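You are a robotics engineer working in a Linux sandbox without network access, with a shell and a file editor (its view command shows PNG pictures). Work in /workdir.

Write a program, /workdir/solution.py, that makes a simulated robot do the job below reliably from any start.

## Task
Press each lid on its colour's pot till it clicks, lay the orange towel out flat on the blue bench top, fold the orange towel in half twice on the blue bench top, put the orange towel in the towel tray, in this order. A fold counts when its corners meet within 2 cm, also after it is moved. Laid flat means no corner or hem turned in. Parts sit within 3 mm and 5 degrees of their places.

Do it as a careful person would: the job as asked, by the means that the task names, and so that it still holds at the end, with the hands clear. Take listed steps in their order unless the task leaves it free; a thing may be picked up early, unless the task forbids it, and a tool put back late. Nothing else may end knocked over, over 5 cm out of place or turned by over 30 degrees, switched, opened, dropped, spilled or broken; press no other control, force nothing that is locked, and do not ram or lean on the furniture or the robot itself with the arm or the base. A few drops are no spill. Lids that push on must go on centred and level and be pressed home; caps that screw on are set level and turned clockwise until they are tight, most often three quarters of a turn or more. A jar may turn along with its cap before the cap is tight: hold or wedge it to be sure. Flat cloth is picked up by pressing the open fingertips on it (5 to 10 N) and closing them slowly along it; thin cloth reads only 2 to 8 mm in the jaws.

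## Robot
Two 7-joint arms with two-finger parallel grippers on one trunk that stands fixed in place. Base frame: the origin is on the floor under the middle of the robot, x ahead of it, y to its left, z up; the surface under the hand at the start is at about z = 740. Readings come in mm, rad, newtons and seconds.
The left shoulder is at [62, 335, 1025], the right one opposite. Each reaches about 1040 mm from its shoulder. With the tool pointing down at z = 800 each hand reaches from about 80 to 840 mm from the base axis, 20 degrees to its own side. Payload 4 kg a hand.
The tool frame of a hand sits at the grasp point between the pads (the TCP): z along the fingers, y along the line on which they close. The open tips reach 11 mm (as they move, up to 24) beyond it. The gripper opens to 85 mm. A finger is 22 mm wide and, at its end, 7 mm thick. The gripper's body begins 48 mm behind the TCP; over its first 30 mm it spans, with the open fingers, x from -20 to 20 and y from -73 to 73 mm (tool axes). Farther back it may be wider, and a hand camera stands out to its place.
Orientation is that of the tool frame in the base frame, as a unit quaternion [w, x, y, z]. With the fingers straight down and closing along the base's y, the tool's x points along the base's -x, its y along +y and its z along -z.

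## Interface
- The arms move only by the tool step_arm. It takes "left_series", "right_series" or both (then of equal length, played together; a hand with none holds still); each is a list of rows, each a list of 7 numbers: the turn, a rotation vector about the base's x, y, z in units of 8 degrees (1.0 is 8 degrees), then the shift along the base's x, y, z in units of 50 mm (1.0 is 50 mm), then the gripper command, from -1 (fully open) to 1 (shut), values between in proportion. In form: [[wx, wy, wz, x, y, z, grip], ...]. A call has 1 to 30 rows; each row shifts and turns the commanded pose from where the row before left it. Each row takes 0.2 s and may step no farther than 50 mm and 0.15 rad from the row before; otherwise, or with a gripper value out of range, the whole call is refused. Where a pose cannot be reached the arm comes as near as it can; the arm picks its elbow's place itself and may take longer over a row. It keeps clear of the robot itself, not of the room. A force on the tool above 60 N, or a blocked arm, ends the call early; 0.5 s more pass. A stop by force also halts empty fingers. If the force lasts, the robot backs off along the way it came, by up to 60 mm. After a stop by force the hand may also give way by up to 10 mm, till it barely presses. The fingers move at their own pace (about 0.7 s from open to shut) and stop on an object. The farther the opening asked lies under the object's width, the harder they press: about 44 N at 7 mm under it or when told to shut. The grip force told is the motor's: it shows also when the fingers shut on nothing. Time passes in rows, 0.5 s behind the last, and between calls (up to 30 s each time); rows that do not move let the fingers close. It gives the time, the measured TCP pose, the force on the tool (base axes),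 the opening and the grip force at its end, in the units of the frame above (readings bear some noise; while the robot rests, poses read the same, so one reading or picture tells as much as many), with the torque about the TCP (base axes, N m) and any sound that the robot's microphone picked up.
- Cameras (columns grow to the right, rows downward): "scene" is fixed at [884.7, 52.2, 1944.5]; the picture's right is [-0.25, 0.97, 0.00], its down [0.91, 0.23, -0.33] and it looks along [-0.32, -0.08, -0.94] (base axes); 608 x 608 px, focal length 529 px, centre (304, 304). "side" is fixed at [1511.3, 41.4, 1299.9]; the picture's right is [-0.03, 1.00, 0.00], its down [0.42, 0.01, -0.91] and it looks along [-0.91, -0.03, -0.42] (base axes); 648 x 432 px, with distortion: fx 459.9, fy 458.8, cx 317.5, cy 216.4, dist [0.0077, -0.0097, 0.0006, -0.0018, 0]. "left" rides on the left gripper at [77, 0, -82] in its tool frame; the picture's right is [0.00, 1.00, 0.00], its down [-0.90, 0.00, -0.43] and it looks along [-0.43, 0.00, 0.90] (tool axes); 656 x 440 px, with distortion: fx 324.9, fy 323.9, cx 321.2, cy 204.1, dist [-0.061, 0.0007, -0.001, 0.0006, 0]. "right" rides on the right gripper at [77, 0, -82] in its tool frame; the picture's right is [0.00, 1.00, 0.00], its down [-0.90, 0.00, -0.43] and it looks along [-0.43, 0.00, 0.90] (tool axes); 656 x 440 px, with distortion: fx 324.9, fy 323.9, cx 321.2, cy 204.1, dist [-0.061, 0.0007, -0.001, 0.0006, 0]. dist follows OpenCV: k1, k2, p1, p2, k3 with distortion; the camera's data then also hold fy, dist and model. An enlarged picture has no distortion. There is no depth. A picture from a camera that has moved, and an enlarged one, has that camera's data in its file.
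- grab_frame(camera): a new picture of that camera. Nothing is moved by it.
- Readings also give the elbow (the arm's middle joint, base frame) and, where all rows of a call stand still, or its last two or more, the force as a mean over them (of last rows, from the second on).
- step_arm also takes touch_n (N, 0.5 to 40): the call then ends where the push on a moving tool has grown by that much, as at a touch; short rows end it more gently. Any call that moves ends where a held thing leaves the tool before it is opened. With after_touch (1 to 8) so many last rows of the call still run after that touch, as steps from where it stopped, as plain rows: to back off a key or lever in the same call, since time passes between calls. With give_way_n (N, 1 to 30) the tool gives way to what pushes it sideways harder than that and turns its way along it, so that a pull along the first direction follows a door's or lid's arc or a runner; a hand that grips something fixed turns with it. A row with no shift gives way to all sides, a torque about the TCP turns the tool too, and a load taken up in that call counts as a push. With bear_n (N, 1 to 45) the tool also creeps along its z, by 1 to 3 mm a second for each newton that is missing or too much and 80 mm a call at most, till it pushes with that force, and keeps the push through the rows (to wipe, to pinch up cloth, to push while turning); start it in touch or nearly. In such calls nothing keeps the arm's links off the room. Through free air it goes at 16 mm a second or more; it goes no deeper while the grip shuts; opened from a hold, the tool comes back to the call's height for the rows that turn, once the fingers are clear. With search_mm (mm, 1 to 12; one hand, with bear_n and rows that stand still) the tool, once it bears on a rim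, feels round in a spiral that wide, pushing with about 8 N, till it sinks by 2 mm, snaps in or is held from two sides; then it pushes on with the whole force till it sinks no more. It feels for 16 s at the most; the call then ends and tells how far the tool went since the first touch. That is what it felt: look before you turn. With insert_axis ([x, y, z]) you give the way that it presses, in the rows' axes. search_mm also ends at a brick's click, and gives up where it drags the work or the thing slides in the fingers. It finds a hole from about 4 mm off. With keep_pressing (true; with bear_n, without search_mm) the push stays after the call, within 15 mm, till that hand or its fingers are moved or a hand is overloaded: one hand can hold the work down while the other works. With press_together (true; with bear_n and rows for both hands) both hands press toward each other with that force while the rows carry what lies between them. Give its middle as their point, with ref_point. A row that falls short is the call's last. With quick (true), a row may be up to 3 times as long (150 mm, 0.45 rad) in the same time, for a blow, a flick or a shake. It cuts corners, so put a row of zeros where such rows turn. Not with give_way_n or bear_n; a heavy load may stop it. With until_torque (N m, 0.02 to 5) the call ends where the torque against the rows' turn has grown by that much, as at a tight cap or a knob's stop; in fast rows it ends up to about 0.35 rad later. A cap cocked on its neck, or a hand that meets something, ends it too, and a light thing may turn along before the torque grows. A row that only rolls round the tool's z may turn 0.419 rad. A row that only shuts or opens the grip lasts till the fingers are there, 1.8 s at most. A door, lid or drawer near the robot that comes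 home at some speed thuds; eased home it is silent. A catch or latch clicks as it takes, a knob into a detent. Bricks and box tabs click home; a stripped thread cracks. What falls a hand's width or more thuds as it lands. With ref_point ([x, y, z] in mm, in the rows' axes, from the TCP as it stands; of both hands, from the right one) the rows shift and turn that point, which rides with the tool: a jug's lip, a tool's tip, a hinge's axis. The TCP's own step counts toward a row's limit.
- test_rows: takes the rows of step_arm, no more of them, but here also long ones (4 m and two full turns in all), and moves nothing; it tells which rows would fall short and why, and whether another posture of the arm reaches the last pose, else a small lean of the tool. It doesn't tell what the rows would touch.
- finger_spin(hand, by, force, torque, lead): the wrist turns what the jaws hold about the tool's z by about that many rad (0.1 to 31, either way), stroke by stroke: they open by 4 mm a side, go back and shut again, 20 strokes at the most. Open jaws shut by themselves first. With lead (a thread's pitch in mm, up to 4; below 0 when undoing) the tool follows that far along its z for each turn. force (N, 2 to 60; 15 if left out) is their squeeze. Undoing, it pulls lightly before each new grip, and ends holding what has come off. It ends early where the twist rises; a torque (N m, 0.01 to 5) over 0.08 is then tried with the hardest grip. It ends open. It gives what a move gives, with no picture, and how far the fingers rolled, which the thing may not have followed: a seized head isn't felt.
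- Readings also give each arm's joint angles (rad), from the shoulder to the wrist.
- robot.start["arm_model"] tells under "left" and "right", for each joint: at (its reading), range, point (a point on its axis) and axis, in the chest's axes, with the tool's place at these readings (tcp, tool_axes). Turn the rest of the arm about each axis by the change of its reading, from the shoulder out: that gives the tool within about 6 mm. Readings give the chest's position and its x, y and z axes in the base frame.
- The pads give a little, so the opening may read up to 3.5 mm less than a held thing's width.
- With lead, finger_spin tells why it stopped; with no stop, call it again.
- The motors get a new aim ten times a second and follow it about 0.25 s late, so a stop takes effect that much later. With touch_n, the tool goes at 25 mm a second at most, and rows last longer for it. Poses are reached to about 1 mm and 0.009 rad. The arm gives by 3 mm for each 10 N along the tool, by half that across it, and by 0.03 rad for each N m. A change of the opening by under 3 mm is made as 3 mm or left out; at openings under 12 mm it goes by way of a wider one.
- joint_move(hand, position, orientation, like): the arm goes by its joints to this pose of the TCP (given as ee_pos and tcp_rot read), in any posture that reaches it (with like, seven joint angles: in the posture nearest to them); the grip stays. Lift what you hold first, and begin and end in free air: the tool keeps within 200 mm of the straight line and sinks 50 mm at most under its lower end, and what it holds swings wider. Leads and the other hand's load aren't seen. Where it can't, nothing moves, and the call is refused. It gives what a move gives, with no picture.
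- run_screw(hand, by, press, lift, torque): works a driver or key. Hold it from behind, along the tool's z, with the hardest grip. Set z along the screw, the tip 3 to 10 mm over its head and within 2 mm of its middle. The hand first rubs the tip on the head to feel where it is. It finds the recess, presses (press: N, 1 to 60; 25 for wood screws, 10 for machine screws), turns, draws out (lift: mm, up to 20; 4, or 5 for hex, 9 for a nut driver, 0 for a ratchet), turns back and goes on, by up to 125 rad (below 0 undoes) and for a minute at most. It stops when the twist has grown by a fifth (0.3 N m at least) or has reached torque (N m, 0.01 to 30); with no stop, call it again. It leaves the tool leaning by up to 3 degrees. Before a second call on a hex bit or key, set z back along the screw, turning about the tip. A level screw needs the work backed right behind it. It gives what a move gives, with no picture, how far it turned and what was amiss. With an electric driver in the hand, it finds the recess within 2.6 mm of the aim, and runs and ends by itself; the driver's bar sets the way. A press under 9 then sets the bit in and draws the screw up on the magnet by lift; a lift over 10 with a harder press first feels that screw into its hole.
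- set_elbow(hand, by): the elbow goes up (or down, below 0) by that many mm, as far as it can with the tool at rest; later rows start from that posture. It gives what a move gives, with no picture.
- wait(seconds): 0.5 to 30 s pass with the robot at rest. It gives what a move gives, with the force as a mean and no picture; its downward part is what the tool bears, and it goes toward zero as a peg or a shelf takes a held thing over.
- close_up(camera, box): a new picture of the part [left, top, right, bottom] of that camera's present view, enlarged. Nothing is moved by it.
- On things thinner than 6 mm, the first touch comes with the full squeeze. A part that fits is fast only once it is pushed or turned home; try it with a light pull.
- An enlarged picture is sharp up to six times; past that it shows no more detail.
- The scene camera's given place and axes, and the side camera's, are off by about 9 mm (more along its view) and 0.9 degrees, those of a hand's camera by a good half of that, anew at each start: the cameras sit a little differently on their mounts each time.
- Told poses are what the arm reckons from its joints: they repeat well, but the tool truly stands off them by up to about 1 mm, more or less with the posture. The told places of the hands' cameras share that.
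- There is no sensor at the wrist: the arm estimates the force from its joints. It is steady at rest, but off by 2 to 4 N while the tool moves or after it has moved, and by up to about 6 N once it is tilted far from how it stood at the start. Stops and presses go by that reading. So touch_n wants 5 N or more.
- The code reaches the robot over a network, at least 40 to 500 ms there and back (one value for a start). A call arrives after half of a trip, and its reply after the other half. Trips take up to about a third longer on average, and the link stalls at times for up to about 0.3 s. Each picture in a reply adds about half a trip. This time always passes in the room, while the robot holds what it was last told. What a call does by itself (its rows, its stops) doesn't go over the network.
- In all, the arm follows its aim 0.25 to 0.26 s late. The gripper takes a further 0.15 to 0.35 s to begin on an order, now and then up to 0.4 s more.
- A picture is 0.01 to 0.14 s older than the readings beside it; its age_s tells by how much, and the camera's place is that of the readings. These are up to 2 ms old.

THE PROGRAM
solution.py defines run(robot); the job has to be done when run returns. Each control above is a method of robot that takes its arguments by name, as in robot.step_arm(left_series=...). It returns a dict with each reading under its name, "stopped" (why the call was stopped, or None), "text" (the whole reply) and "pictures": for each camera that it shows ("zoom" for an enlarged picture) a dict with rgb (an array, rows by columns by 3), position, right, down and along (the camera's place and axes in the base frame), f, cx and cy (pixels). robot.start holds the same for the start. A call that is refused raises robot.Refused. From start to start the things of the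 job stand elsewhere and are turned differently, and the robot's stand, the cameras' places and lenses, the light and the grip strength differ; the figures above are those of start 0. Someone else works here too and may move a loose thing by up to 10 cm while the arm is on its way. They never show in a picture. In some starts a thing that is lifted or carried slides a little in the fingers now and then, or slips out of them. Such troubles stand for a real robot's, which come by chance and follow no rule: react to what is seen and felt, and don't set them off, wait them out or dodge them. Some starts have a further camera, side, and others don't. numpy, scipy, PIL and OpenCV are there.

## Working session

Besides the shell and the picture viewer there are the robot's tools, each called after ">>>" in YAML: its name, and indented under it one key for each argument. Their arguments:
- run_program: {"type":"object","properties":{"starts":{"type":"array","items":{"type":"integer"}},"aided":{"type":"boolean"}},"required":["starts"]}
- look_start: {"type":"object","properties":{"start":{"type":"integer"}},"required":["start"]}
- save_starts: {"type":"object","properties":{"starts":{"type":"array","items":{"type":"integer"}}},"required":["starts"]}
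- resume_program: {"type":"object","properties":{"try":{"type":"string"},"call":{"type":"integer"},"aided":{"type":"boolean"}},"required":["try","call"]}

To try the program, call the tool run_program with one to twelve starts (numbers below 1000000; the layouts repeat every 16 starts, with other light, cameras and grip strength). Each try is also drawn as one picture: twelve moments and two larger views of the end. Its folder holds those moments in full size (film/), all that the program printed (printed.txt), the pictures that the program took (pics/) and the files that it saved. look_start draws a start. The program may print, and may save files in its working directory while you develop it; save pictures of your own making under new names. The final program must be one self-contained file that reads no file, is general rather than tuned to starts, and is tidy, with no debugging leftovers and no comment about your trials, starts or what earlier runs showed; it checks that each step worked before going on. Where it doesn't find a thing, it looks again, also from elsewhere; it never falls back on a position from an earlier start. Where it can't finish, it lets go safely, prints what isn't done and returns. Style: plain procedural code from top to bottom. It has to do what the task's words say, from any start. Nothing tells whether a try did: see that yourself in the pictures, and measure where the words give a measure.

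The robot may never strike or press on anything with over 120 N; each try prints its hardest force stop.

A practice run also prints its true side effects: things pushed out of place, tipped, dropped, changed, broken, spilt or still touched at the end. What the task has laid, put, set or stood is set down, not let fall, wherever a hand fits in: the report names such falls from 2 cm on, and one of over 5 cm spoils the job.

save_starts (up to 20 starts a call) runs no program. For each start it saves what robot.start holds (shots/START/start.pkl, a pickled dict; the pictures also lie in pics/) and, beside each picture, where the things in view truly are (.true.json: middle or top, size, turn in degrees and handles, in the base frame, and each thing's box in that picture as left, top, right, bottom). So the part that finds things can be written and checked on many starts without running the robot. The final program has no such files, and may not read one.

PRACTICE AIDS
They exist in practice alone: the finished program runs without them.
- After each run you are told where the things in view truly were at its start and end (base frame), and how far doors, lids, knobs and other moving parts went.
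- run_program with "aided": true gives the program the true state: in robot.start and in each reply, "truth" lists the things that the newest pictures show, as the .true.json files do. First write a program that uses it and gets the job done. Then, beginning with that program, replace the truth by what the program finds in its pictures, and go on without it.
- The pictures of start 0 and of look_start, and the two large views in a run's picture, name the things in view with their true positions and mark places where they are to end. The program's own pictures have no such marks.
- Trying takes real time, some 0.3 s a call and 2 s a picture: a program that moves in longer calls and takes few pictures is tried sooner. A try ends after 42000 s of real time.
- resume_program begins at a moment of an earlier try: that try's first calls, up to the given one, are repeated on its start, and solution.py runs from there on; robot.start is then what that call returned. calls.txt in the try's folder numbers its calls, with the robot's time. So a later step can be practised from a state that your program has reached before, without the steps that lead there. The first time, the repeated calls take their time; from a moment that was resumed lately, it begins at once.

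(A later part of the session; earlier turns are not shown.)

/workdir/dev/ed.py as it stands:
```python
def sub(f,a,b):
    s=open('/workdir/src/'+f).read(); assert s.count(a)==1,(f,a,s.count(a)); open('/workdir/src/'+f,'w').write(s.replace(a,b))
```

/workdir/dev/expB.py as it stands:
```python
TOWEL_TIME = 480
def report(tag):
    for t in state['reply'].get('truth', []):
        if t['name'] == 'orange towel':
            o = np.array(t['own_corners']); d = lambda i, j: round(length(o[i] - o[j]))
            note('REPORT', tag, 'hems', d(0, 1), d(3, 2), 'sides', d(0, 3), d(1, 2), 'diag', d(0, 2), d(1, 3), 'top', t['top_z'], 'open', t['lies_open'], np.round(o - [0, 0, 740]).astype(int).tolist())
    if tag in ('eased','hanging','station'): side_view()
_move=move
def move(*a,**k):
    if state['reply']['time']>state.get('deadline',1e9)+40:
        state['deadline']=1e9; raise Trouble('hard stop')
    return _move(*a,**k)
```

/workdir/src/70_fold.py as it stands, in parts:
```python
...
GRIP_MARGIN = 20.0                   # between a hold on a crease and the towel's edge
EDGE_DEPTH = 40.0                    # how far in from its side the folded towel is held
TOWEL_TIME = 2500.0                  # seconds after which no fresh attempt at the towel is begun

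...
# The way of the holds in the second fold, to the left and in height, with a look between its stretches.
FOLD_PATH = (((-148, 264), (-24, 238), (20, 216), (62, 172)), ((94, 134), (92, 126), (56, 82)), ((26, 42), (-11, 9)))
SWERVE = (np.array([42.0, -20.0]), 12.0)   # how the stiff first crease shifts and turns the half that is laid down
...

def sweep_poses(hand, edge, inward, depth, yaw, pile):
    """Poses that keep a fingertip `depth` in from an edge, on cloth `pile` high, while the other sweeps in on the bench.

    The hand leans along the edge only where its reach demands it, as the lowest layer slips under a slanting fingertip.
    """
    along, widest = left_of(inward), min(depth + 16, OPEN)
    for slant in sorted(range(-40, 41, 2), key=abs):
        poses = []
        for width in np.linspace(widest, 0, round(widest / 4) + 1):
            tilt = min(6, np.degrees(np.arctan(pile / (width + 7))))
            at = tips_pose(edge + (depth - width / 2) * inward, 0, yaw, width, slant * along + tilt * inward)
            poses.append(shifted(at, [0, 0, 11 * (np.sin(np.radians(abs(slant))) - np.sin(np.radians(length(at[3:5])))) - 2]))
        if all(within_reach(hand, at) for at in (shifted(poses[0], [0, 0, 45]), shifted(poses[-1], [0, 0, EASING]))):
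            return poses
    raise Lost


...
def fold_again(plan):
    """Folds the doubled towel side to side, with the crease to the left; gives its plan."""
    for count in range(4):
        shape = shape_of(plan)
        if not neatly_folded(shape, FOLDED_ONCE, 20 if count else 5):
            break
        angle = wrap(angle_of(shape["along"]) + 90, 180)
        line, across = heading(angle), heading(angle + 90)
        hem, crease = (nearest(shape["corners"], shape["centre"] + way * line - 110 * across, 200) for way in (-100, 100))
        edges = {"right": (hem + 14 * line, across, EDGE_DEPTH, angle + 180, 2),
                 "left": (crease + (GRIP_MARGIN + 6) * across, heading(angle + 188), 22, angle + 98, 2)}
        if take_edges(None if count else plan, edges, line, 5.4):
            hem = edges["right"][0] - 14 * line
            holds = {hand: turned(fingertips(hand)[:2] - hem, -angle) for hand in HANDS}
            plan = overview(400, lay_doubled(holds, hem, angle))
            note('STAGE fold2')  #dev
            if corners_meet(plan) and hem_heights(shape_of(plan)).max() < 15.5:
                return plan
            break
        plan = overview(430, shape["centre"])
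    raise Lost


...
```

```bash
cd /workdir; cat dev/common.py; cat runs/109_start144/printed.txt | head; tail -20 runs/109_start144/solution.py; for d in runs/10[3-7]*; do echo $d $(head -1 $d/calls.txt) $(tail -1 $d/calls.txt); done; cat dev/exp44.py | head -60; cat dev/tracer.py
```

```text
def truth(name):
    for t in state['reply'].get('truth',[]):
        if t['name']==name: return t
def own(): return np.array(truth('orange towel')['own_corners'])
def dev_zone():
    import os,json,glob
    n=int(os.getcwd().split('start')[-1]); state['n']=n; T={}
    for f in sorted(glob.glob(f'/workdir/shots/{n%16}/pics/*.true.json')):
        d=json.load(open(f)); T.update({t['name']:t for t in (d if isinstance(d,list) else d['things'])})
    b=T['blue bench top']['top']; t=T['tray']; a=np.radians(t['yaw'])
    edge=t['top'][1]-120*abs(np.sin(a))-150*abs(np.cos(a))
    state['near']=b[0]-359; state['middle']=(edge+b[1]-270)/2; state['T']=T; state['rack']=(np.array([state['near']+199,b[1]-300]),heading(0),np.array([152,30]))
    state['tray']=(np.array(t['top'][:2]),heading(wrap(t['yaw']+90,180)),np.array([150,120])); state['twist']={h:180 for h in HANDS}; state['deadline']=1e9
def dev_start(robot,resume=False):
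    import pickle
    robot = Trace(robot); globals()['note'] = robot.note
    if resume:
        state.update(robot=robot,reply=robot.start,told='')
        for h in HANDS:
            aim[h]=pose((0,0),0,bearing(h,reading(h,'ee_pos'))+180,0 if thickness(h)<12 else thickness(h)); adopt_measured_pose(h)
    else: take_over(robot)
    dev_zone(); M=pickle.load(open('/workdir/dev/mounts.pkl','rb'))
    if state['n'] in M: mount.update(M[state['n']])
    elif not resume: survey()
def rel(tag,mid=None,line=None):
    if mid is None: mid,_,line=held_line()
    o=own(); a=heading(line); note('REL',tag,[(round((p[:2]-mid)@a),round((p[:2]-mid)@left_of(a)),round(p[2]-740)) for p in o],'most',round(max(length(p-q) for p in o for q in o)),'flat',round(max(length((p-q)[:2]) for p in o for q in o)),'top',truth('orange towel')['top_z'],[(thickness(h),float(reading(h,'grasp_force')),float(reading(h,'ft_force')[2])) for h in HANDS])
def pics():
    for h in HANDS: state['robot'].grab_frame(camera=h)
    side_view()
def slant_pose(hand,target,distance,extra,turn=0):
    out=bearing(hand,target)+turn; at=pose((0,0),0,out+180,OPEN,(23+extra)*heading(out))
    at[:3]=target-tool_axes(at)@(CAMERA_PLACE+distance*SIGHT_LINE); return at
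def zoom(hand,target,half=55):
    v=snap(hand); c=to_pixels(v,target)[0]; c=np.clip(c,[half*1.5,half],[655-half*1.5,439-half])
    state['robot'].close_up(camera=hand,box=[int(c[0]-half*1.5),int(c[1]-half),int(c[0]+half*1.5),int(c[1]+half)])
def moved(tag,o0):
    note('MOVED',tag,np.round(own()-o0).astype(int).tolist(),'top',truth('orange towel')['top_z'],[(thickness(h),float(reading(h,'grasp_force'))) for h in HANDS],np.round(fingertips('right'),1))
def side_zoom(target,half=45):
    if 'side' not in state['cams']: return
    p=state['cams']['side']; d=np.array(target)-p['position']; z=d@np.array(p['along'])
    c=np.array([p['cx']+p['f']*(d@np.array(p['right']))/z,p['cy']+p['f']*(d@np.array(p['down']))/z])
    state['robot'].close_up(camera='side',box=[int(c[0]-half*1.5),int(c[1]-half),int(c[0]+half*1.5),int(c[1]+half)])
def cams(robot):
    state['cams']={}
    for c in ('side','scene'):
        try: state['cams'][c]=state['robot'].grab_frame(camera=c)['pictures'][c]
        except state['robot'].Refused: pass
begin 1798866206.5426652
end 1798866209.1227326
import sys,time; sys.path.insert(0,'/workdir/dev')
from tracer import Trace
def run(robot):
    print('begin',time.time()); robot.wait(seconds=5); print('end',time.time())
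runs/103_start140 1 7.9 s joint_move 434 932.9 s close_up
runs/104_start140 1 7.9 s joint_move 446 968.5 s grab_frame
runs/105_start140 1 7.9 s joint_move 447 969.7 s grab_frame
runs/106_start140 1 7.9 s joint_move 430 940.1 s close_up
runs/107_start140 1 7.9 s joint_move 458 985.1 s close_up
exec(open('/workdir/dev/common.py').read())
TOWEL_TIME = 330
f3=lambda v:'('+' '.join(f'{x:3.0f}' for x in v)+')'
def report(tag):
    for t in state['reply'].get('truth', []):
        if t['name'] == 'orange towel':
            o = np.array(t['own_corners']); d = lambda i, j: round(length(o[i] - o[j]))
            note('REPORT', tag, 'hems', d(0, 1), d(3, 2), 'sides', d(0, 3), d(1, 2), 'diag', d(0, 2), d(1, 3), 'top', t['top_z'], 'open', t['lies_open'], np.round(o - [0, 0, 740]).astype(int).tolist())
_move=move
def move(*a,**k):
    if state['reply']['time']>state.get('deadline',1e9)+40:
        state['deadline']=1e9; raise Trouble('hard stop')
    return _move(*a,**k)
_fa=fold_across
def fold_across(plan):
    o=own(); near=np.argsort(o[:,0])[:2]; far=np.argsort(o[:,0])[2:]
    T,t=near[np.argsort(o[near,1])]; B,b=far[np.argsort(o[far,1])]; state['ids']=(T,B,t,b)
    return _fa(plan)
def holds2(holds,corner,angle,way,height,lag,drop=29,tilt=0):
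    places = {hand: corner + turned([0, way], angle) + turned(hold, angle - lag) for hand, hold in holds.items()}
    heights = {"right": height, "left": height - np.interp(height, (20, 110), (0, drop))}
    return kept_apart(places, lambda hand, lean: holding(hand, places[hand], heights[hand], -SIDE[hand] * heading(angle - lag), lean+np.array([0,-tilt])))
BACK=[(94,134,11),(92,126,10),(56,82,6),(26,42,2),(-11,9,0)]
V0=[(-148,264,11),(-24,238,11),(20,216,11),(62,172,11)]
VAR={'base':(0,V0,BACK),
 'full':(-45,[(-120,264,11),(-24,238,11),(20,216,11),(62,172,11),(140,110,8),(185,60,4)],[(140,90,8),(98,120,10)]+BACK[2:]),
 'level':(0,[(w,h,0,0) for w,h,l in V0],[(w,h,0,0) for w,h,l in BACK]),
 'lag20':(0,[(w,h,20) for w,h,l in V0],BACK),
 'nodrag':(0,[(-50,268,6),(-36,244,6),(5,208,8),(50,168,11)],BACK),
 'mid':(-45,[(-120,264,11),(-24,238,11),(20,216,11),(62,172,11),(130,125,6),(180,120,6)],[(98,124,10)]+BACK[2:]),
 'tilt':(0,[(w,h,l,29,28) for w,h,l in V0],[(94,134,11,29,10)]+BACK[1:]),
 'low':(0,[(w,h,4,55) for w,h,l in V0],BACK)}
_ld=lay_doubled
def lay_doubled(holds,start,start_angle):
    state['deadline']=state['reply']['time']+420
    T,B,t,b=state['ids']; names=list(VAR)[1:]; import os; n=int(os.getcwd().split('start')[-1]); k=n%len(names)
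    here,ang=start,start_angle
    for name in ['base']+names[k:]+names[:k]:
        off,out,back=VAR[name]; corner=np.array([start[0],state['middle']-17+off]); way,_,lag=out[0][:3]
        carry(*[holds2(holds,here+p*(corner+[0,way]-here),(1-p)*ang,0,40+p*242,p*lag,*out[0][3:]) for p in np.linspace(.2,1,5)],{'rows':3},step=30)
        o=own(); line='hang '+f3(o[b]-o[t])
        carry(*[holds2(holds,corner,0,*s) for s in out],step=16)
        o=own(); line+=' out '+f3(o[b]-o[t])+' at '+f3(o[b][:2]-corner)
        if name in('base','full'): side_view()
        here,ang=free_corner(o[b][:2],0) if name not in ('full','mid') else (o[b][:2],-3); b0=o[b]
        carry(*[holds2(holds,here,ang,*s) for s in back],step=16)
        o=own(); note('VAR',name,line,'back',f3(o[b]-o[t]),'moved',f3(o[b]-b0),'ang',round(ang),'top',truth('orange towel')['top_z']-740,'T',f3(o[T]-fingertips('right')),thickness('right'),thickness('left'))
    r=_ld(holds,np.array([start[0],here[1]]),ang); state['deadline']=state['reply']['time']+75
    return r
_cm=corners_meet; _cs=corner_stands_up
corners_meet=lambda p:_cm(p) or True
_pit=put_in_tray
def put_in_tray(plan):
    try: _pit(plan)
    except Lost: note('LOST tray')
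    note('STAGE tray')
    raise Trouble('end')
"""Development wrapper: writes each call, its reply and the truth to trace.txt; keeps pictures with their state."""
import numpy as np, time, pickle, sys, builtins, cv2
class Trace:
    def __init__(s,robot):
        s.r=robot; s.start=robot.start; s.Refused=robot.Refused; s.f=open('trace.txt','w',buffering=1); s.n=0; s.t0=time.time(); s.state=robot.start
    def note(s,*a): s.f.write('## '+' '.join(map(str,a))+'\n')
    def __getattr__(s,name):
        def call(**kw):
            try: r=getattr(s.r,name)(**kw)
            except s.Refused as e:
                s.f.write(f'REFUSED {name} {e}\n'); raise
            s.n+=1
            opts={k:(len(v) if k.endswith('series') else v) for k,v in kw.items() if k not in('like','orientation')}
            fr=sys._getframe(1); who=[]
            while fr and fr.f_code.co_name!='run' and len(who)<4: who.append(fr.f_code.co_name); fr=fr.f_back
            line=f"{s.n} {name[:4]} {'<'.join(w for w in who if w not in('move','<genexpr>'))} {' '.join(f'{k[:5]}={v}' for k,v in opts.items())}"
            if 'time' in r:
                s.state=r
                line+=f" t={r['time']} real={time.time()-s.t0:.0f}"
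                for h in('left','right'):
                    if h+'_series' in kw or kw.get('hand')==h: line+=f"\n     {h[0]} {r[h+'_ee_pos']} F={r[h+'_ft_force']} w={r[h+'_gripper_width']} g={r[h+'_grasp_force']} q={np.round(r[h+'_joint angles'],1).tolist()}"
                ex=[l for l in r['text'].split('\n') if not l.startswith(('time','left_','right_','chest')) and 'joints allow' not in l and not l.startswith('stops so far')]
                if ex: line+='\n     !! '+' | '.join(ex)
                for t in r.get('truth',[]):
                    if t['name']=='orange towel':
                        x=f"\n     towel {np.round(t['own_corners']).astype(int).tolist()} open={t['lies_open']} top={t['top_z']}"
                        if x!=getattr(s,'__dict__').get('lt'): line+=x; s.lt=x
                    elif 'lid' in t['name']:
                        x=(t['centre'],t['tilt'])
                        if x!=s.__dict__.get(t['name']): line+=f"\n     {t['name']} {x}"; s.__dict__[t['name']]=x
            elif name=='test_rows': line+=' '+r['text']
            for c,p in r['pictures'].items():
                q={k:v for k,v in p.items() if k!='rgb'}; q['jpg']=cv2.imencode('.png',p['rgb'])[1]
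                pickle.dump(dict(mount=dict(sys._getframe(1).f_globals.get('mount',{})),cam=q,camera=kw.get('camera'),who=who,truth=r.get('truth'),state={k:v for k,v in s.state.items() if k not in('pictures','text')}),open(f'shot_{s.n:03d}.pkl','wb'))
            s.f.write(line+'\n')
            return r
        return call
def load(f):
    d=pickle.load(open(f,'rb')); d['cam']['rgb']=cv2.imdecode(d['cam'].pop('jpg'),1); return d
```

```bash
cd /workdir; python3 - <<'E'
import sys; sys.path.insert(0,'dev')
from ed import sub
sub('70_fold.py','def sweep_poses(hand, edge, inward, depth, yaw, pile):','def sweep_poses(hand, edge, inward, depth, yaw, pile, drag=0):')
sub('70_fold.py','''    The hand leans along the edge only where''','''    On its way to that depth the fingertip drags the top layer in by `drag`.
    The hand leans along the edge only where''')
sub('70_fold.py','''    for slant in sorted(range(-40, 41, 2), key=abs):
        poses = []
        for width in np.linspace(widest, 0, round(widest / 4) + 1):
''','''    stations = [(depth - rest, widest) for rest in range(drag, 0, -2)]
    stations += [(depth, width) for width in np.linspace(widest, 0, round(widest / 4) + 1)]
    for slant in sorted(range(-40, 41, 2), key=abs):
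        poses = []
        for way, width in stations:
''')
sub('70_fold.py','edge + (depth - width / 2) * inward','edge + (way - width / 2) * inward')
sub('70_fold.py','EDGE_DEPTH, angle + 180, 2),','EDGE_DEPTH, angle + 180, 2, HEAD_START),')
sub('70_fold.py','''EDGE_DEPTH = 40.0                    # how far in from its side the folded towel is held
''','''EDGE_DEPTH = 46.0                    # how far in from its side the folded towel is held
HEAD_START = 8                       # extra length for the layer that has the longer way round the second crease
''')
sub('70_fold.py','((26, 42), (-11, 9)))','((23, 45), (-14, 14)))')
E
sed -i 's/^    if tag in (.eased.,.hanging.,.station.): side_view()/    if tag in ("hanging",): side_view()/' dev/expB.py; cat dev/expB.py | sed -n 7p; grep -n "def press_ridge" -A9 src/70_fold.py; python3 build.py dev/expB.py
```

```text
    if tag in ("hanging",): side_view()
155:def press_ridge(hand, outward):
156-    """Presses down what is left of a hold on an edge, from where the hand has left it; gives a pose to rise to."""
157-    above = shifted(aim[hand], 14 * outward)
158-    low = shifted(above, [0, 0, BENCH + 1 - fingertips(hand)[2]])
159-    move({hand: shifted(aim[hand], [*(8 * outward), -16])}, {hand: shifted(low, [0, 0, 5]), "step": 6}, {hand: low}, {"rows": 2}, step=20)
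160-    note('press', reading(hand, 'ft_force'), fingertips(hand))  #dev
161-    report('pressed')  #dev
162-    return above
163-
164-
1739 lines
```

>>> run_program:
  starts: [180,181,182,183,184,185,186,187,188,189,190,191]
  aided: true

```text
start 180: the program ran to its end; ended at 794 s after 400 calls; force stops 0; side effects: none; picture: runs/116_start180/film.png
truly, at the start (base frame, mm): red pot lid middle [694.0, -304.0, 746.0], turned -39.0 degrees; yellow pot lid middle [335.0, -465.0, 746.0], turned -63.0 degrees; green pot lid middle [338.0, -373.0, 746.0], turned -167.0 degrees; purple pot lid middle [452.0, -411.0, 746.0], turned 47.0 degrees; orange towel middle [583.0, -15.0, 757.0], its own corners [[570.0, -38.0, 741.0], [593.0, -122.0, 756.0], [676.0, -27.0, 741.0], [590.0, 126.0, 741.0]], 28% lying open; blue bench top top [630.0, 0.0, 740.0], turned -90.0 degrees; tray top [594.0, 427.0, 744.0], turned -110.0 degrees
truly, at the end (base frame, mm): red pot lid middle [356.0, -300.0, 783.0], turned -35.0 degrees; yellow pot lid middle [432.0, -300.0, 783.0], turned -32.0 degrees; green pot lid middle [508.0, -300.0, 783.0], turned -154.0 degrees; purple pot lid middle [584.0, -300.0, 783.0], turned 57.0 degrees; orange towel middle [452.0, -21.0, 753.0], its own corners [[511.0, -58.0, 776.0], [594.0, -64.0, 748.0], [579.0, -12.0, 741.0], [518.0, -41.0, 750.0]], 24% lying open; blue bench top top [630.0, 0.0, 740.0], turned -90.0 degrees; tray top [594.0, 427.0, 744.0], turned -110.0 degrees; towel tray middle [594.0, 427.0, 757.0], turned -110.0 degrees
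Stopped, as hard stop. Not done: spreading and folding the towel and putting it in the tray

start 181: the program ran to its end; ended at 616 s after 305 calls; force stops 0; side effects: none; picture: runs/116_start181/film.png
truly, at the start (base frame, mm): red pot lid middle [565.0, -431.0, 746.0], turned -174.0 degrees; yellow pot lid middle [342.0, -514.0, 746.0], turned -98.0 degrees; green pot lid middle [631.0, -531.0, 746.0], turned -125.0 degrees; purple pot lid middle [439.0, -500.0, 746.0], turned -137.0 degrees; orange towel middle [502.0, -14.0, 757.0], its own corners [[492.0, -43.0, 741.0], [533.0, -120.0, 751.0], [621.0, -6.0, 741.0], [462.0, 133.0, 741.0]], 28% lying open; blue bench top top [630.0, -50.0, 740.0], turned -90.0 degrees; tray top [523.0, 333.0, 744.0], turned -70.0 degrees; towel tray middle [523.0, 333.0, 757.0], turned -70.0 degrees
truly, at the end (base frame, mm): red pot lid middle [356.0, -350.0, 783.0], turned -166.0 degrees; yellow pot lid middle [432.0, -350.0, 783.0], turned -67.0 degrees; green pot lid middle [508.0, -350.0, 783.0], turned -107.0 degrees; purple pot lid middle [584.0, -350.0, 783.0], turned -114.0 degrees; orange towel middle [530.0, 354.0, 749.0], its own corners [[457.0, 251.0, 750.0], [465.0, 250.0, 746.0], [460.0, 253.0, 745.0], [448.0, 252.0, 751.0]], 26% lying open; blue bench top top [630.0, -50.0, 740.0], turned -90.0 degrees; tray top [523.0, 333.0, 744.0], turned -70.0 degrees; towel tray middle [523.0, 333.0, 757.0], turned -70.0 degrees
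The lids are on, and the towel lies folded in the tray.

start 182: the program ran to its end; ended at 773 s after 402 calls; force stops 0; side effects: none; picture: runs/116_start182/film.png
truly, at the start (base frame, mm): red pot lid middle [733.0, -423.0, 746.0], turned -67.0 degrees; yellow pot lid middle [546.0, -400.0, 746.0], turned -9.0 degrees; green pot lid middle [559.0, -503.0, 746.0], turned 49.0 degrees; purple pot lid middle [451.0, -428.0, 746.0], turned -126.0 degrees; orange towel middle [578.0, -1.0, 758.0], its own corners [[554.0, -37.0, 741.0], [601.0, -111.0, 757.0], [671.0, 5.0, 741.0], [549.0, 113.0, 741.0]], 24% lying open; blue bench top top [630.0, 0.0, 740.0], turned -90.0 degrees; tray top [552.0, 352.0, 744.0], turned -79.0 degrees; towel tray middle [552.0, 352.0, 757.0], turned -79.0 degrees
truly, at the end (base frame, mm): red pot lid middle [356.0, -300.0, 783.0], turned -53.0 degrees; yellow pot lid middle [432.0, -300.0, 783.0], turned 4.0 degrees; green pot lid middle [508.0, -300.0, 783.0], turned 72.0 degrees; purple pot lid middle [584.0, -300.0, 783.0], turned -109.0 degrees; orange towel middle [499.0, -189.0, 762.0], its own corners [[430.0, -333.0, 789.0], [397.0, -132.0, 751.0], [464.0, -164.0, 741.0], [434.0, -289.0, 790.0]], 28% lying open; blue bench top top [630.0, 0.0, 740.0], turned -90.0 degrees; tray top [552.0, 352.0, 744.0], turned -79.0 degrees; towel tray middle [552.0, 352.0, 757.0], turned -79.0 degrees
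Stopped, as hard stop. Not done: spreading and folding the towel and putting it in the tray

start 183: the program ran to its end; ended at 805 s after 423 calls; force stops 0; side effects: none; picture: runs/116_start183/film.png
truly, at the start (base frame, mm): red pot lid middle [575.0, -395.0, 746.0], turned -95.0 degrees; yellow pot lid middle [826.0, -334.0, 746.0], turned -10.0 degrees; green pot lid middle [630.0, -537.0, 746.0], turned 75.0 degrees; purple pot lid middle [419.0, -382.0, 746.0], turned 176.0 degrees; orange towel middle [576.0, 68.0, 756.0], its own corners [[563.0, 50.0, 741.0], [583.0, -34.0, 753.0], [650.0, 58.0, 741.0], [552.0, 213.0, 741.0]], 28% lying open; blue bench top top [680.0, 0.0, 740.0], turned -90.0 degrees; tray top [626.0, 357.0, 744.0], turned -102.0 degrees; towel tray middle [626.0, 357.0, 757.0], turned -102.0 degrees
truly, at the end (base frame, mm): red pot lid middle [406.0, -300.0, 783.0], turned -83.0 degrees; yellow pot lid middle [482.0, -300.0, 783.0], turned -5.0 degrees; green pot lid middle [558.0, -300.0, 783.0], turned 99.0 degrees; purple pot lid middle [634.0, -300.0, 783.0], turned -159.0 degrees; orange towel middle [467.0, -21.0, 742.0], its own corners [[364.0, -170.0, 743.0], [363.0, 125.0, 744.0], [363.0, 124.0, 742.0], [366.0, -170.0, 741.0]], 50% lying open; blue bench top top [680.0, 0.0, 740.0], turned -90.0 degrees; tray top [626.0, 357.0, 744.0], turned -102.0 degrees; towel tray middle [626.0, 357.0, 757.0], turned -102.0 degrees
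Stopped, as hard stop. Not done: spreading and folding the towel and putting it in the tray

start 184: the program ran to its end; ended at 570 s after 319 calls; force stops 0; side effects: none; picture: runs/116_start184/film.png
truly, at the start (base frame, mm): red pot lid middle [741.0, -435.0, 746.0], turned 127.0 degrees; yellow pot lid middle [644.0, -541.0, 746.0], turned 89.0 degrees; green pot lid middle [291.0, -541.0, 746.0], turned 87.0 degrees; purple pot lid middle [446.0, -523.0, 746.0], turned 172.0 degrees; orange towel middle [520.0, -44.0, 757.0], its own corners [[506.0, -64.0, 741.0], [517.0, -148.0, 755.0], [611.0, -63.0, 741.0], [531.0, 110.0, 741.0]], 26% lying open; blue bench top top [580.0, -100.0, 740.0], turned -90.0 degrees; tray top [529.0, 254.0, 744.0], turned -66.0 degrees; towel tray middle [529.0, 254.0, 757.0], turned -66.0 degrees
truly, at the end (base frame, mm): red pot lid middle [306.0, -400.0, 783.0], turned 120.0 degrees; yellow pot lid middle [382.0, -400.0, 783.0], turned 97.0 degrees; green pot lid middle [458.0, -400.0, 783.0], turned 120.0 degrees; purple pot lid middle [534.0, -400.0, 783.0], turned -170.0 degrees; orange towel middle [520.0, 267.0, 749.0], its own corners [[466.0, 154.0, 749.0], [469.0, 151.0, 747.0], [463.0, 155.0, 745.0], [461.0, 157.0, 752.0]], 25% lying open; blue bench top top [580.0, -100.0, 740.0], turned -90.0 degrees; tray top [529.0, 254.0, 744.0], turned -66.0 degrees; towel tray middle [529.0, 254.0, 757.0], turned -66.0 degrees
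The lids are on, and the towel lies folded in the tray.

start 185: the program ran to its end; ended at 700 s after 387 calls; force stops 0; side effects: none; picture: runs/116_start185/film.png
truly, at the start (base frame, mm): red pot lid middle [569.0, -550.0, 746.0], turned 15.0 degrees; yellow pot lid middle [754.0, -382.0, 746.0], turned 174.0 degrees; green pot lid middle [707.0, -514.0, 746.0], turned -136.0 degrees; purple pot lid middle [472.0, -515.0, 746.0], turned 153.0 degrees; orange towel middle [623.0, -16.0, 758.0], its own corners [[634.0, -37.0, 741.0], [691.0, -107.0, 758.0], [699.0, -28.0, 741.0], [551.0, 97.0, 741.0]], 29% lying open; blue bench top top [680.0, -100.0, 740.0], turned -90.0 degrees; tray top [592.0, 329.0, 744.0], turned -95.0 degrees; towel tray middle [592.0, 329.0, 757.0], turned -95.0 degrees
truly, at the end (base frame, mm): red pot lid middle [406.0, -400.0, 783.0], turned 28.0 degrees; yellow pot lid middle [482.0, -400.0, 783.0], turned 169.0 degrees; green pot lid middle [558.0, -400.0, 783.0], turned -128.0 degrees; purple pot lid middle [634.0, -400.0, 783.0], turned 170.0 degrees; orange towel middle [487.0, -69.0, 756.0], its own corners [[607.0, -40.0, 767.0], [547.0, -87.0, 766.0], [548.0, -129.0, 749.0], [610.0, -39.0, 755.0]], 20% lying open; blue bench top top [680.0, -100.0, 740.0], turned -90.0 degrees; tray top [592.0, 329.0, 744.0], turned -95.0 degrees; towel tray middle [592.0, 329.0, 757.0], turned -95.0 degrees
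Stopped, as the towel could not be laid out flat in time. Not done: spreading and folding the towel and putting it in the tray

start 186: the program ran to its end; ended at 798 s after 377 calls; force stops 0; side effects: none; picture: runs/116_start186/film.png
truly, at the start (base frame, mm): red pot lid middle [668.0, -519.0, 746.0], turned -130.0 degrees; yellow pot lid middle [880.0, -292.0, 746.0], turned 36.0 degrees; green pot lid middle [554.0, -595.0, 746.0], turned -128.0 degrees; purple pot lid middle [539.0, -485.0, 746.0], turned 51.0 degrees; orange towel middle [585.0, -89.0, 757.0], its own corners [[602.0, -108.0, 741.0], [659.0, -170.0, 758.0], [666.0, -44.0, 741.0], [489.0, 5.0, 741.0]], 28% lying open; blue bench top top [730.0, -50.0, 740.0], turned -90.0 degrees; tray top [673.0, 253.0, 744.0], turned -90.0 degrees; towel tray middle [673.0, 253.0, 757.0], turned -90.0 degrees
truly, at the end (base frame, mm): red pot lid middle [456.0, -350.0, 783.0], turned -114.0 degrees; yellow pot lid middle [532.0, -350.0, 783.0], turned 34.0 degrees; green pot lid middle [608.0, -350.0, 783.0], turned -103.0 degrees; purple pot lid middle [684.0, -350.0, 783.0], turned 67.0 degrees; orange towel middle [543.0, -30.0, 748.0], its own corners [[445.0, -134.0, 746.0], [496.0, -90.0, 741.0], [497.0, -120.0, 743.0], [457.0, -114.0, 741.0]], 28% lying open; blue bench top top [730.0, -50.0, 740.0], turned -90.0 degrees; tray top [673.0, 253.0, 744.0], turned -90.0 degrees
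Stopped, as hard stop. Not done: spreading and folding the towel and putting it in the tray

start 187: the program ran to its end; ended at 627 s after 312 calls; force stops 0; side effects: none; picture: runs/116_start187/film.png
truly, at the start (base frame, mm): red pot lid middle [490.0, -620.0, 746.0], turned 123.0 degrees; yellow pot lid middle [467.0, -480.0, 746.0], turned -156.0 degrees; green pot lid middle [603.0, -478.0, 746.0], turned 152.0 degrees; purple pot lid middle [742.0, -420.0, 746.0], turned 123.0 degrees; orange towel middle [526.0, 40.0, 758.0], its own corners [[538.0, 14.0, 741.0], [595.0, -42.0, 751.0], [594.0, 102.0, 741.0], [411.0, 119.0, 741.0]], 24% lying open; blue bench top top [630.0, -50.0, 740.0], turned -90.0 degrees; tray top [454.0, 350.0, 744.0], turned -85.0 degrees; towel tray middle [454.0, 350.0, 757.0], turned -85.0 degrees
truly, at the end (base frame, mm): red pot lid middle [356.0, -350.0, 783.0], turned 153.0 degrees; yellow pot lid middle [432.0, -350.0, 783.0], turned -139.0 degrees; green pot lid middle [508.0, -350.0, 783.0], turned 165.0 degrees; purple pot lid middle [584.0, -350.0, 783.0], turned 129.0 degrees; orange towel middle [461.0, 347.0, 749.0], its own corners [[382.0, 252.0, 751.0], [378.0, 253.0, 745.0], [387.0, 242.0, 746.0], [392.0, 269.0, 748.0]], 25% lying open; blue bench top top [630.0, -50.0, 740.0], turned -90.0 degrees; tray top [454.0, 350.0, 744.0], turned -85.0 degrees; towel tray middle [454.0, 350.0, 757.0], turned -85.0 degrees
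The lids are on, and the towel lies folded in the tray.

start 188: the program ran to its end; ended at 789 s after 347 calls; force stops 0; side effects: none; picture: runs/116_start188/film.png
truly, at the start (base frame, mm): red pot lid middle [489.0, -456.0, 746.0], turned -20.0 degrees; yellow pot lid middle [777.0, -409.0, 746.0], turned 74.0 degrees; green pot lid middle [696.0, -499.0, 746.0], turned 34.0 degrees; purple pot lid middle [593.0, -612.0, 746.0], turned -123.0 degrees; orange towel middle [624.0, -56.0, 758.0], its own corners [[622.0, -83.0, 741.0], [691.0, -140.0, 758.0], [723.0, -34.0, 741.0], [560.0, 68.0, 741.0]], 24% lying open; blue bench top top [730.0, -50.0, 740.0], turned -90.0 degrees; tray top [666.0, 261.0, 744.0], turned -96.0 degrees; towel tray middle [666.0, 261.0, 757.0], turned -96.0 degrees
truly, at the end (base frame, mm): red pot lid middle [456.0, -350.0, 783.0], turned -7.0 degrees; yellow pot lid middle [532.0, -350.0, 783.0], turned 78.0 degrees; green pot lid middle [608.0, -350.0, 783.0], turned 47.0 degrees; purple pot lid middle [684.0, -350.0, 783.0], turned -99.0 degrees; orange towel middle [639.0, -225.0, 758.0], its own corners [[604.0, -153.0, 741.0], [643.0, -267.0, 742.0], [648.0, -224.0, 741.0], [638.0, -225.0, 741.0]], 23% lying open; blue bench top top [730.0, -50.0, 740.0], turned -90.0 degrees; tray top [666.0, 261.0, 744.0], turned -96.0 degrees
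Stopped, as hard stop. Not done: spreading and folding the towel and putting it in the tray

start 189: the program ran to its end; ended at 761 s after 360 calls; force stops 0; side effects: none; picture: runs/116_start189/film.png
truly, at the start (base frame, mm): red pot lid middle [518.0, -576.0, 746.0], turned -148.0 degrees; yellow pot lid middle [845.0, -486.0, 746.0], turned 39.0 degrees; green pot lid middle [459.0, -674.0, 746.0], turned 31.0 degrees; purple pot lid middle [602.0, -605.0, 746.0], turned -131.0 degrees; orange towel middle [627.0, -103.0, 758.0], its own corners [[620.0, -126.0, 741.0], [646.0, -210.0, 767.0], [718.0, -147.0, 741.0], [619.0, 33.0, 741.0]], 27% lying open; blue bench top top [730.0, -150.0, 740.0], turned -90.0 degrees; tray top [572.0, 151.0, 744.0], turned -86.0 degrees; towel tray middle [572.0, 151.0, 757.0], turned -86.0 degrees
truly, at the end (base frame, mm): red pot lid middle [456.0, -450.0, 783.0], turned -137.0 degrees; yellow pot lid middle [532.0, -450.0, 783.0], turned 36.0 degrees; green pot lid middle [608.0, -450.0, 783.0], turned 60.0 degrees; purple pot lid middle [684.0, -450.0, 783.0], turned -115.0 degrees; orange towel middle [609.0, -198.0, 742.0], its own corners [[825.0, -54.0, 741.0], [829.0, -339.0, 741.0], [398.0, -347.0, 751.0], [392.0, -55.0, 741.0]], 100% lying open; blue bench top top [730.0, -150.0, 740.0], turned -90.0 degrees; tray top [572.0, 151.0, 744.0], turned -86.0 degrees
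Stopped, as the towel could not be laid out flat in time. Not done: spreading and folding the towel and putting it in the tray

start 190: the program ran to its end; ended at 742 s after 353 calls; force stops 0; side effects: none; picture: runs/116_start190/film.png
truly, at the start (base frame, mm): red pot lid middle [565.0, -521.0, 746.0], turned -173.0 degrees; yellow pot lid middle [398.0, -493.0, 746.0], turned -15.0 degrees; green pot lid middle [355.0, -614.0, 746.0], turned 155.0 degrees; purple pot lid middle [645.0, -571.0, 746.0], turned 146.0 degrees; orange towel middle [525.0, -91.0, 759.0], its own corners [[505.0, -131.0, 741.0], [623.0, -162.0, 741.0], [588.0, -89.0, 741.0], [483.0, 75.0, 741.0]], 29% lying open; blue bench top top [630.0, -100.0, 740.0], turned -90.0 degrees; tray top [574.0, 279.0, 744.0], turned -103.0 degrees; towel tray middle [574.0, 279.0, 757.0], turned -103.0 degrees
truly, at the end (base frame, mm): red pot lid middle [356.0, -400.0, 783.0], turned -167.0 degrees; yellow pot lid middle [432.0, -400.0, 783.0], turned 0.0 degrees; green pot lid middle [508.0, -400.0, 783.0], turned -167.0 degrees; purple pot lid middle [584.0, -400.0, 783.0], turned 163.0 degrees; orange towel middle [478.0, -133.0, 759.0], its own corners [[464.0, -170.0, 741.0], [546.0, -113.0, 751.0], [541.0, -100.0, 741.0], [480.0, -140.0, 745.0]], 22% lying open; blue bench top top [630.0, -100.0, 740.0], turned -90.0 degrees; tray top [574.0, 279.0, 744.0], turned -103.0 degrees; towel tray middle [574.0, 279.0, 757.0], turned -103.0 degrees
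Stopped, as the towel could not be laid out flat in time. Not done: spreading and folding the towel and putting it in the tray

start 191: the program ran to its end; ended at 721 s after 372 calls; force stops 0; side effects: none; picture: runs/116_start191/film.png
truly, at the start (base frame, mm): red pot lid middle [550.0, -444.0, 746.0], turned 176.0 degrees; yellow pot lid middle [780.0, -360.0, 746.0], turned -9.0 degrees; green pot lid middle [621.0, -565.0, 746.0], turned 50.0 degrees; purple pot lid middle [449.0, -507.0, 746.0], turned -26.0 degrees; orange towel middle [552.0, -63.0, 760.0], its own corners [[544.0, -91.0, 741.0], [605.0, -151.0, 746.0], [630.0, -51.0, 741.0], [457.0, 72.0, 741.0]], 28% lying open; blue bench top top [680.0, -50.0, 740.0], turned -90.0 degrees; tray top [598.0, 358.0, 744.0], turned -63.0 degrees; towel tray middle [598.0, 358.0, 757.0], turned -63.0 degrees
truly, at the end (base frame, mm): red pot lid middle [406.0, -350.0, 783.0], turned -174.0 degrees; yellow pot lid middle [482.0, -350.0, 783.0], turned -9.0 degrees; green pot lid middle [558.0, -350.0, 783.0], turned 71.0 degrees; purple pot lid middle [634.0, -350.0, 783.0], turned -4.0 degrees; orange towel middle [511.0, -74.0, 753.0], its own corners [[634.0, -86.0, 741.0], [372.0, -13.0, 741.0], [420.0, -91.0, 748.0], [578.0, -127.0, 741.0]], 30% lying open; blue bench top top [680.0, -50.0, 740.0], turned -90.0 degrees; tray top [598.0, 358.0, 744.0], turned -63.0 degrees; towel tray middle [598.0, 358.0, 757.0], turned -63.0 degrees
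Stopped, as the towel could not be laid out flat in time. Not done: spreading and folding the towel and putting it in the tray
```

```bash
cd /workdir; python3 dev/fold2stat.py '116*' 2>&1 | cut -c1-200
```

```text
181@247 B-T (  5   1  -2) b-t (  5  -1  -1)
   258 eased w 4.1 T (-14   1 -20) B ( -9   2 -26)
   263 hang  w 4.1 T ( -4  -2 -23) B (  3  -2 -27) b-t (  2  -1   2)
   271 down  w 4.1 T ( -8  -3 -22) B ( -2  -2 -27) b ( -1 -34 -35) t ( -5 -29 -38)
   279 end         T ( -6 -40 -35) B ( -0 -37 -36) b (  1 -39 -38) t ( -3 -35 -38) MOST 8
182@339 B-T ( 14   1   2) b-t (  2   5 -14)
   350 eased w 2.4 T ( -4  -0   3) B ( -4   1 -14)
   355 hang  w 2.4 T ( -5   0   2) B (  0  -1 -15) b-t ( 31 -21 -40)
   363 down  w 2.4 T ( -4  -1   2) B ( -1  -1 -15) b ( -3 -32 -38) t (-40  16 -39)
   371 end         T (  7 -44 -36) B (  3 -21 -37) b ( -3 -32 -39) t (-41  17 -39) MOST 78
183@272 B-T (  3   1  -1) b-t (  6   0  -3)
   283 eased w 4.4 T (-13   0 -17) B (-12   2 -24)
   288 hang  w 3.9 T ( -6  -1 -20) B ( -2  -2 -26) b-t (  6  -1   0)
   296 down  w 3.9 T ( -9  -3 -20) B ( -6  -3 -27) b (  7 -40 -38) t ( -5 -32 -39)
   304 end         T ( -8 -39 -37) B ( -3 -38 -39) b (  7 -42 -39) t ( -4 -34 -39) MOST 15
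184@261 B-T (  4   3  -1) b-t (  7   0  -2)
   273 eased w 4.0 T (-11   0 -20) B ( -7   1 -25)
   278 hang  w 4.0 T ( -0  -2 -22) B (  6  -2 -26) b-t (  2 -14   1)
   286 down  w 4.0 T ( -5  -3 -21) B ( -1  -2 -26) b (  1 -33 -35) t (  4 -23 -38)
   294 end         T (  2 -29 -34) B (  1 -30 -36) b (  1 -34 -38) t (  5 -24 -38) MOST 11
185@246 B-T (  2  -3  -1) b-t (  3   1  -2)
   258 eased w 4.3 T (-10   1 -20) B ( -8   1 -25)
   263 hang  w 4.3 T ( -0  -2 -21) B (  4  -2 -25) b-t (  2  -1  -1)
   271 down  w 4.3 T ( -4  -3 -21) B ( -1  -2 -25) b ( 16 -38 -36) t ( -0 -29 -38)
   279 end         T (  8 -36 -36) B (  9 -36 -38) b ( 17 -38 -38) t (  1 -29 -38) MOST 18
187@253 B-T ( 18  14   0) b-t (  3  -2  -5)
   265 eased w 4.3 T (-12   1 -21) B ( -4   1 -28)
   270 hang  w 4.3 T ( -4  -3 -23) B (  6  -3 -27) b-t (  3 -24  -9)
   278 down  w 4.3 T ( -6  -4 -22) B (  2  -2 -28) b ( -4 -36 -38) t ( -6 -21 -38)
   286 end         T ( -2 -33 -36) B ( 12 -15 -36) b ( -2 -40 -38) t ( -4 -25 -38) MOST 28
190@257 B-T (  4  -2  -1) b-t (  3  -3  -6)
   269 eased w 3.2 T (-10   0 -18) B ( -8   2 -24)
   274 hang  w 3.2 T ( -2  -2 -20) B (  3  -2 -25) b-t (  5  -7  -1)
   282 down  w 3.2 T ( -6  -3 -18) B ( -4  -2 -26) b (  1 -34 -36) t ( -7 -29 -38)
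   290 end         T ( -1 -40 -28) B (  3 -36 -30) b (  1 -35 -36) t ( -7 -30 -38) MOST 15
191@244 B-T (  4  -6  -6) b-t ( -4  -6  -5)
   258 eased w 6.8 T ( -9  -1 -10) B ( -7   1 -26)
   274 eased w 4.0 T (-12   3 -20) B (-10   4 -24)
   279 hang  w 4.0 T ( -4  -1 -22) B ( -1  -1 -26) b-t (  2  -6   1)
   287 down  w 3.6 T ( -7  -1 -22) B ( -4  -0 -26) b ( -0 -30 -35) t (  1 -26 -39)
   295 end         T ( -1 -32 -33) B (  2 -30 -35) b ( -0 -31 -37) t (  1 -27 -39) MOST 8
```

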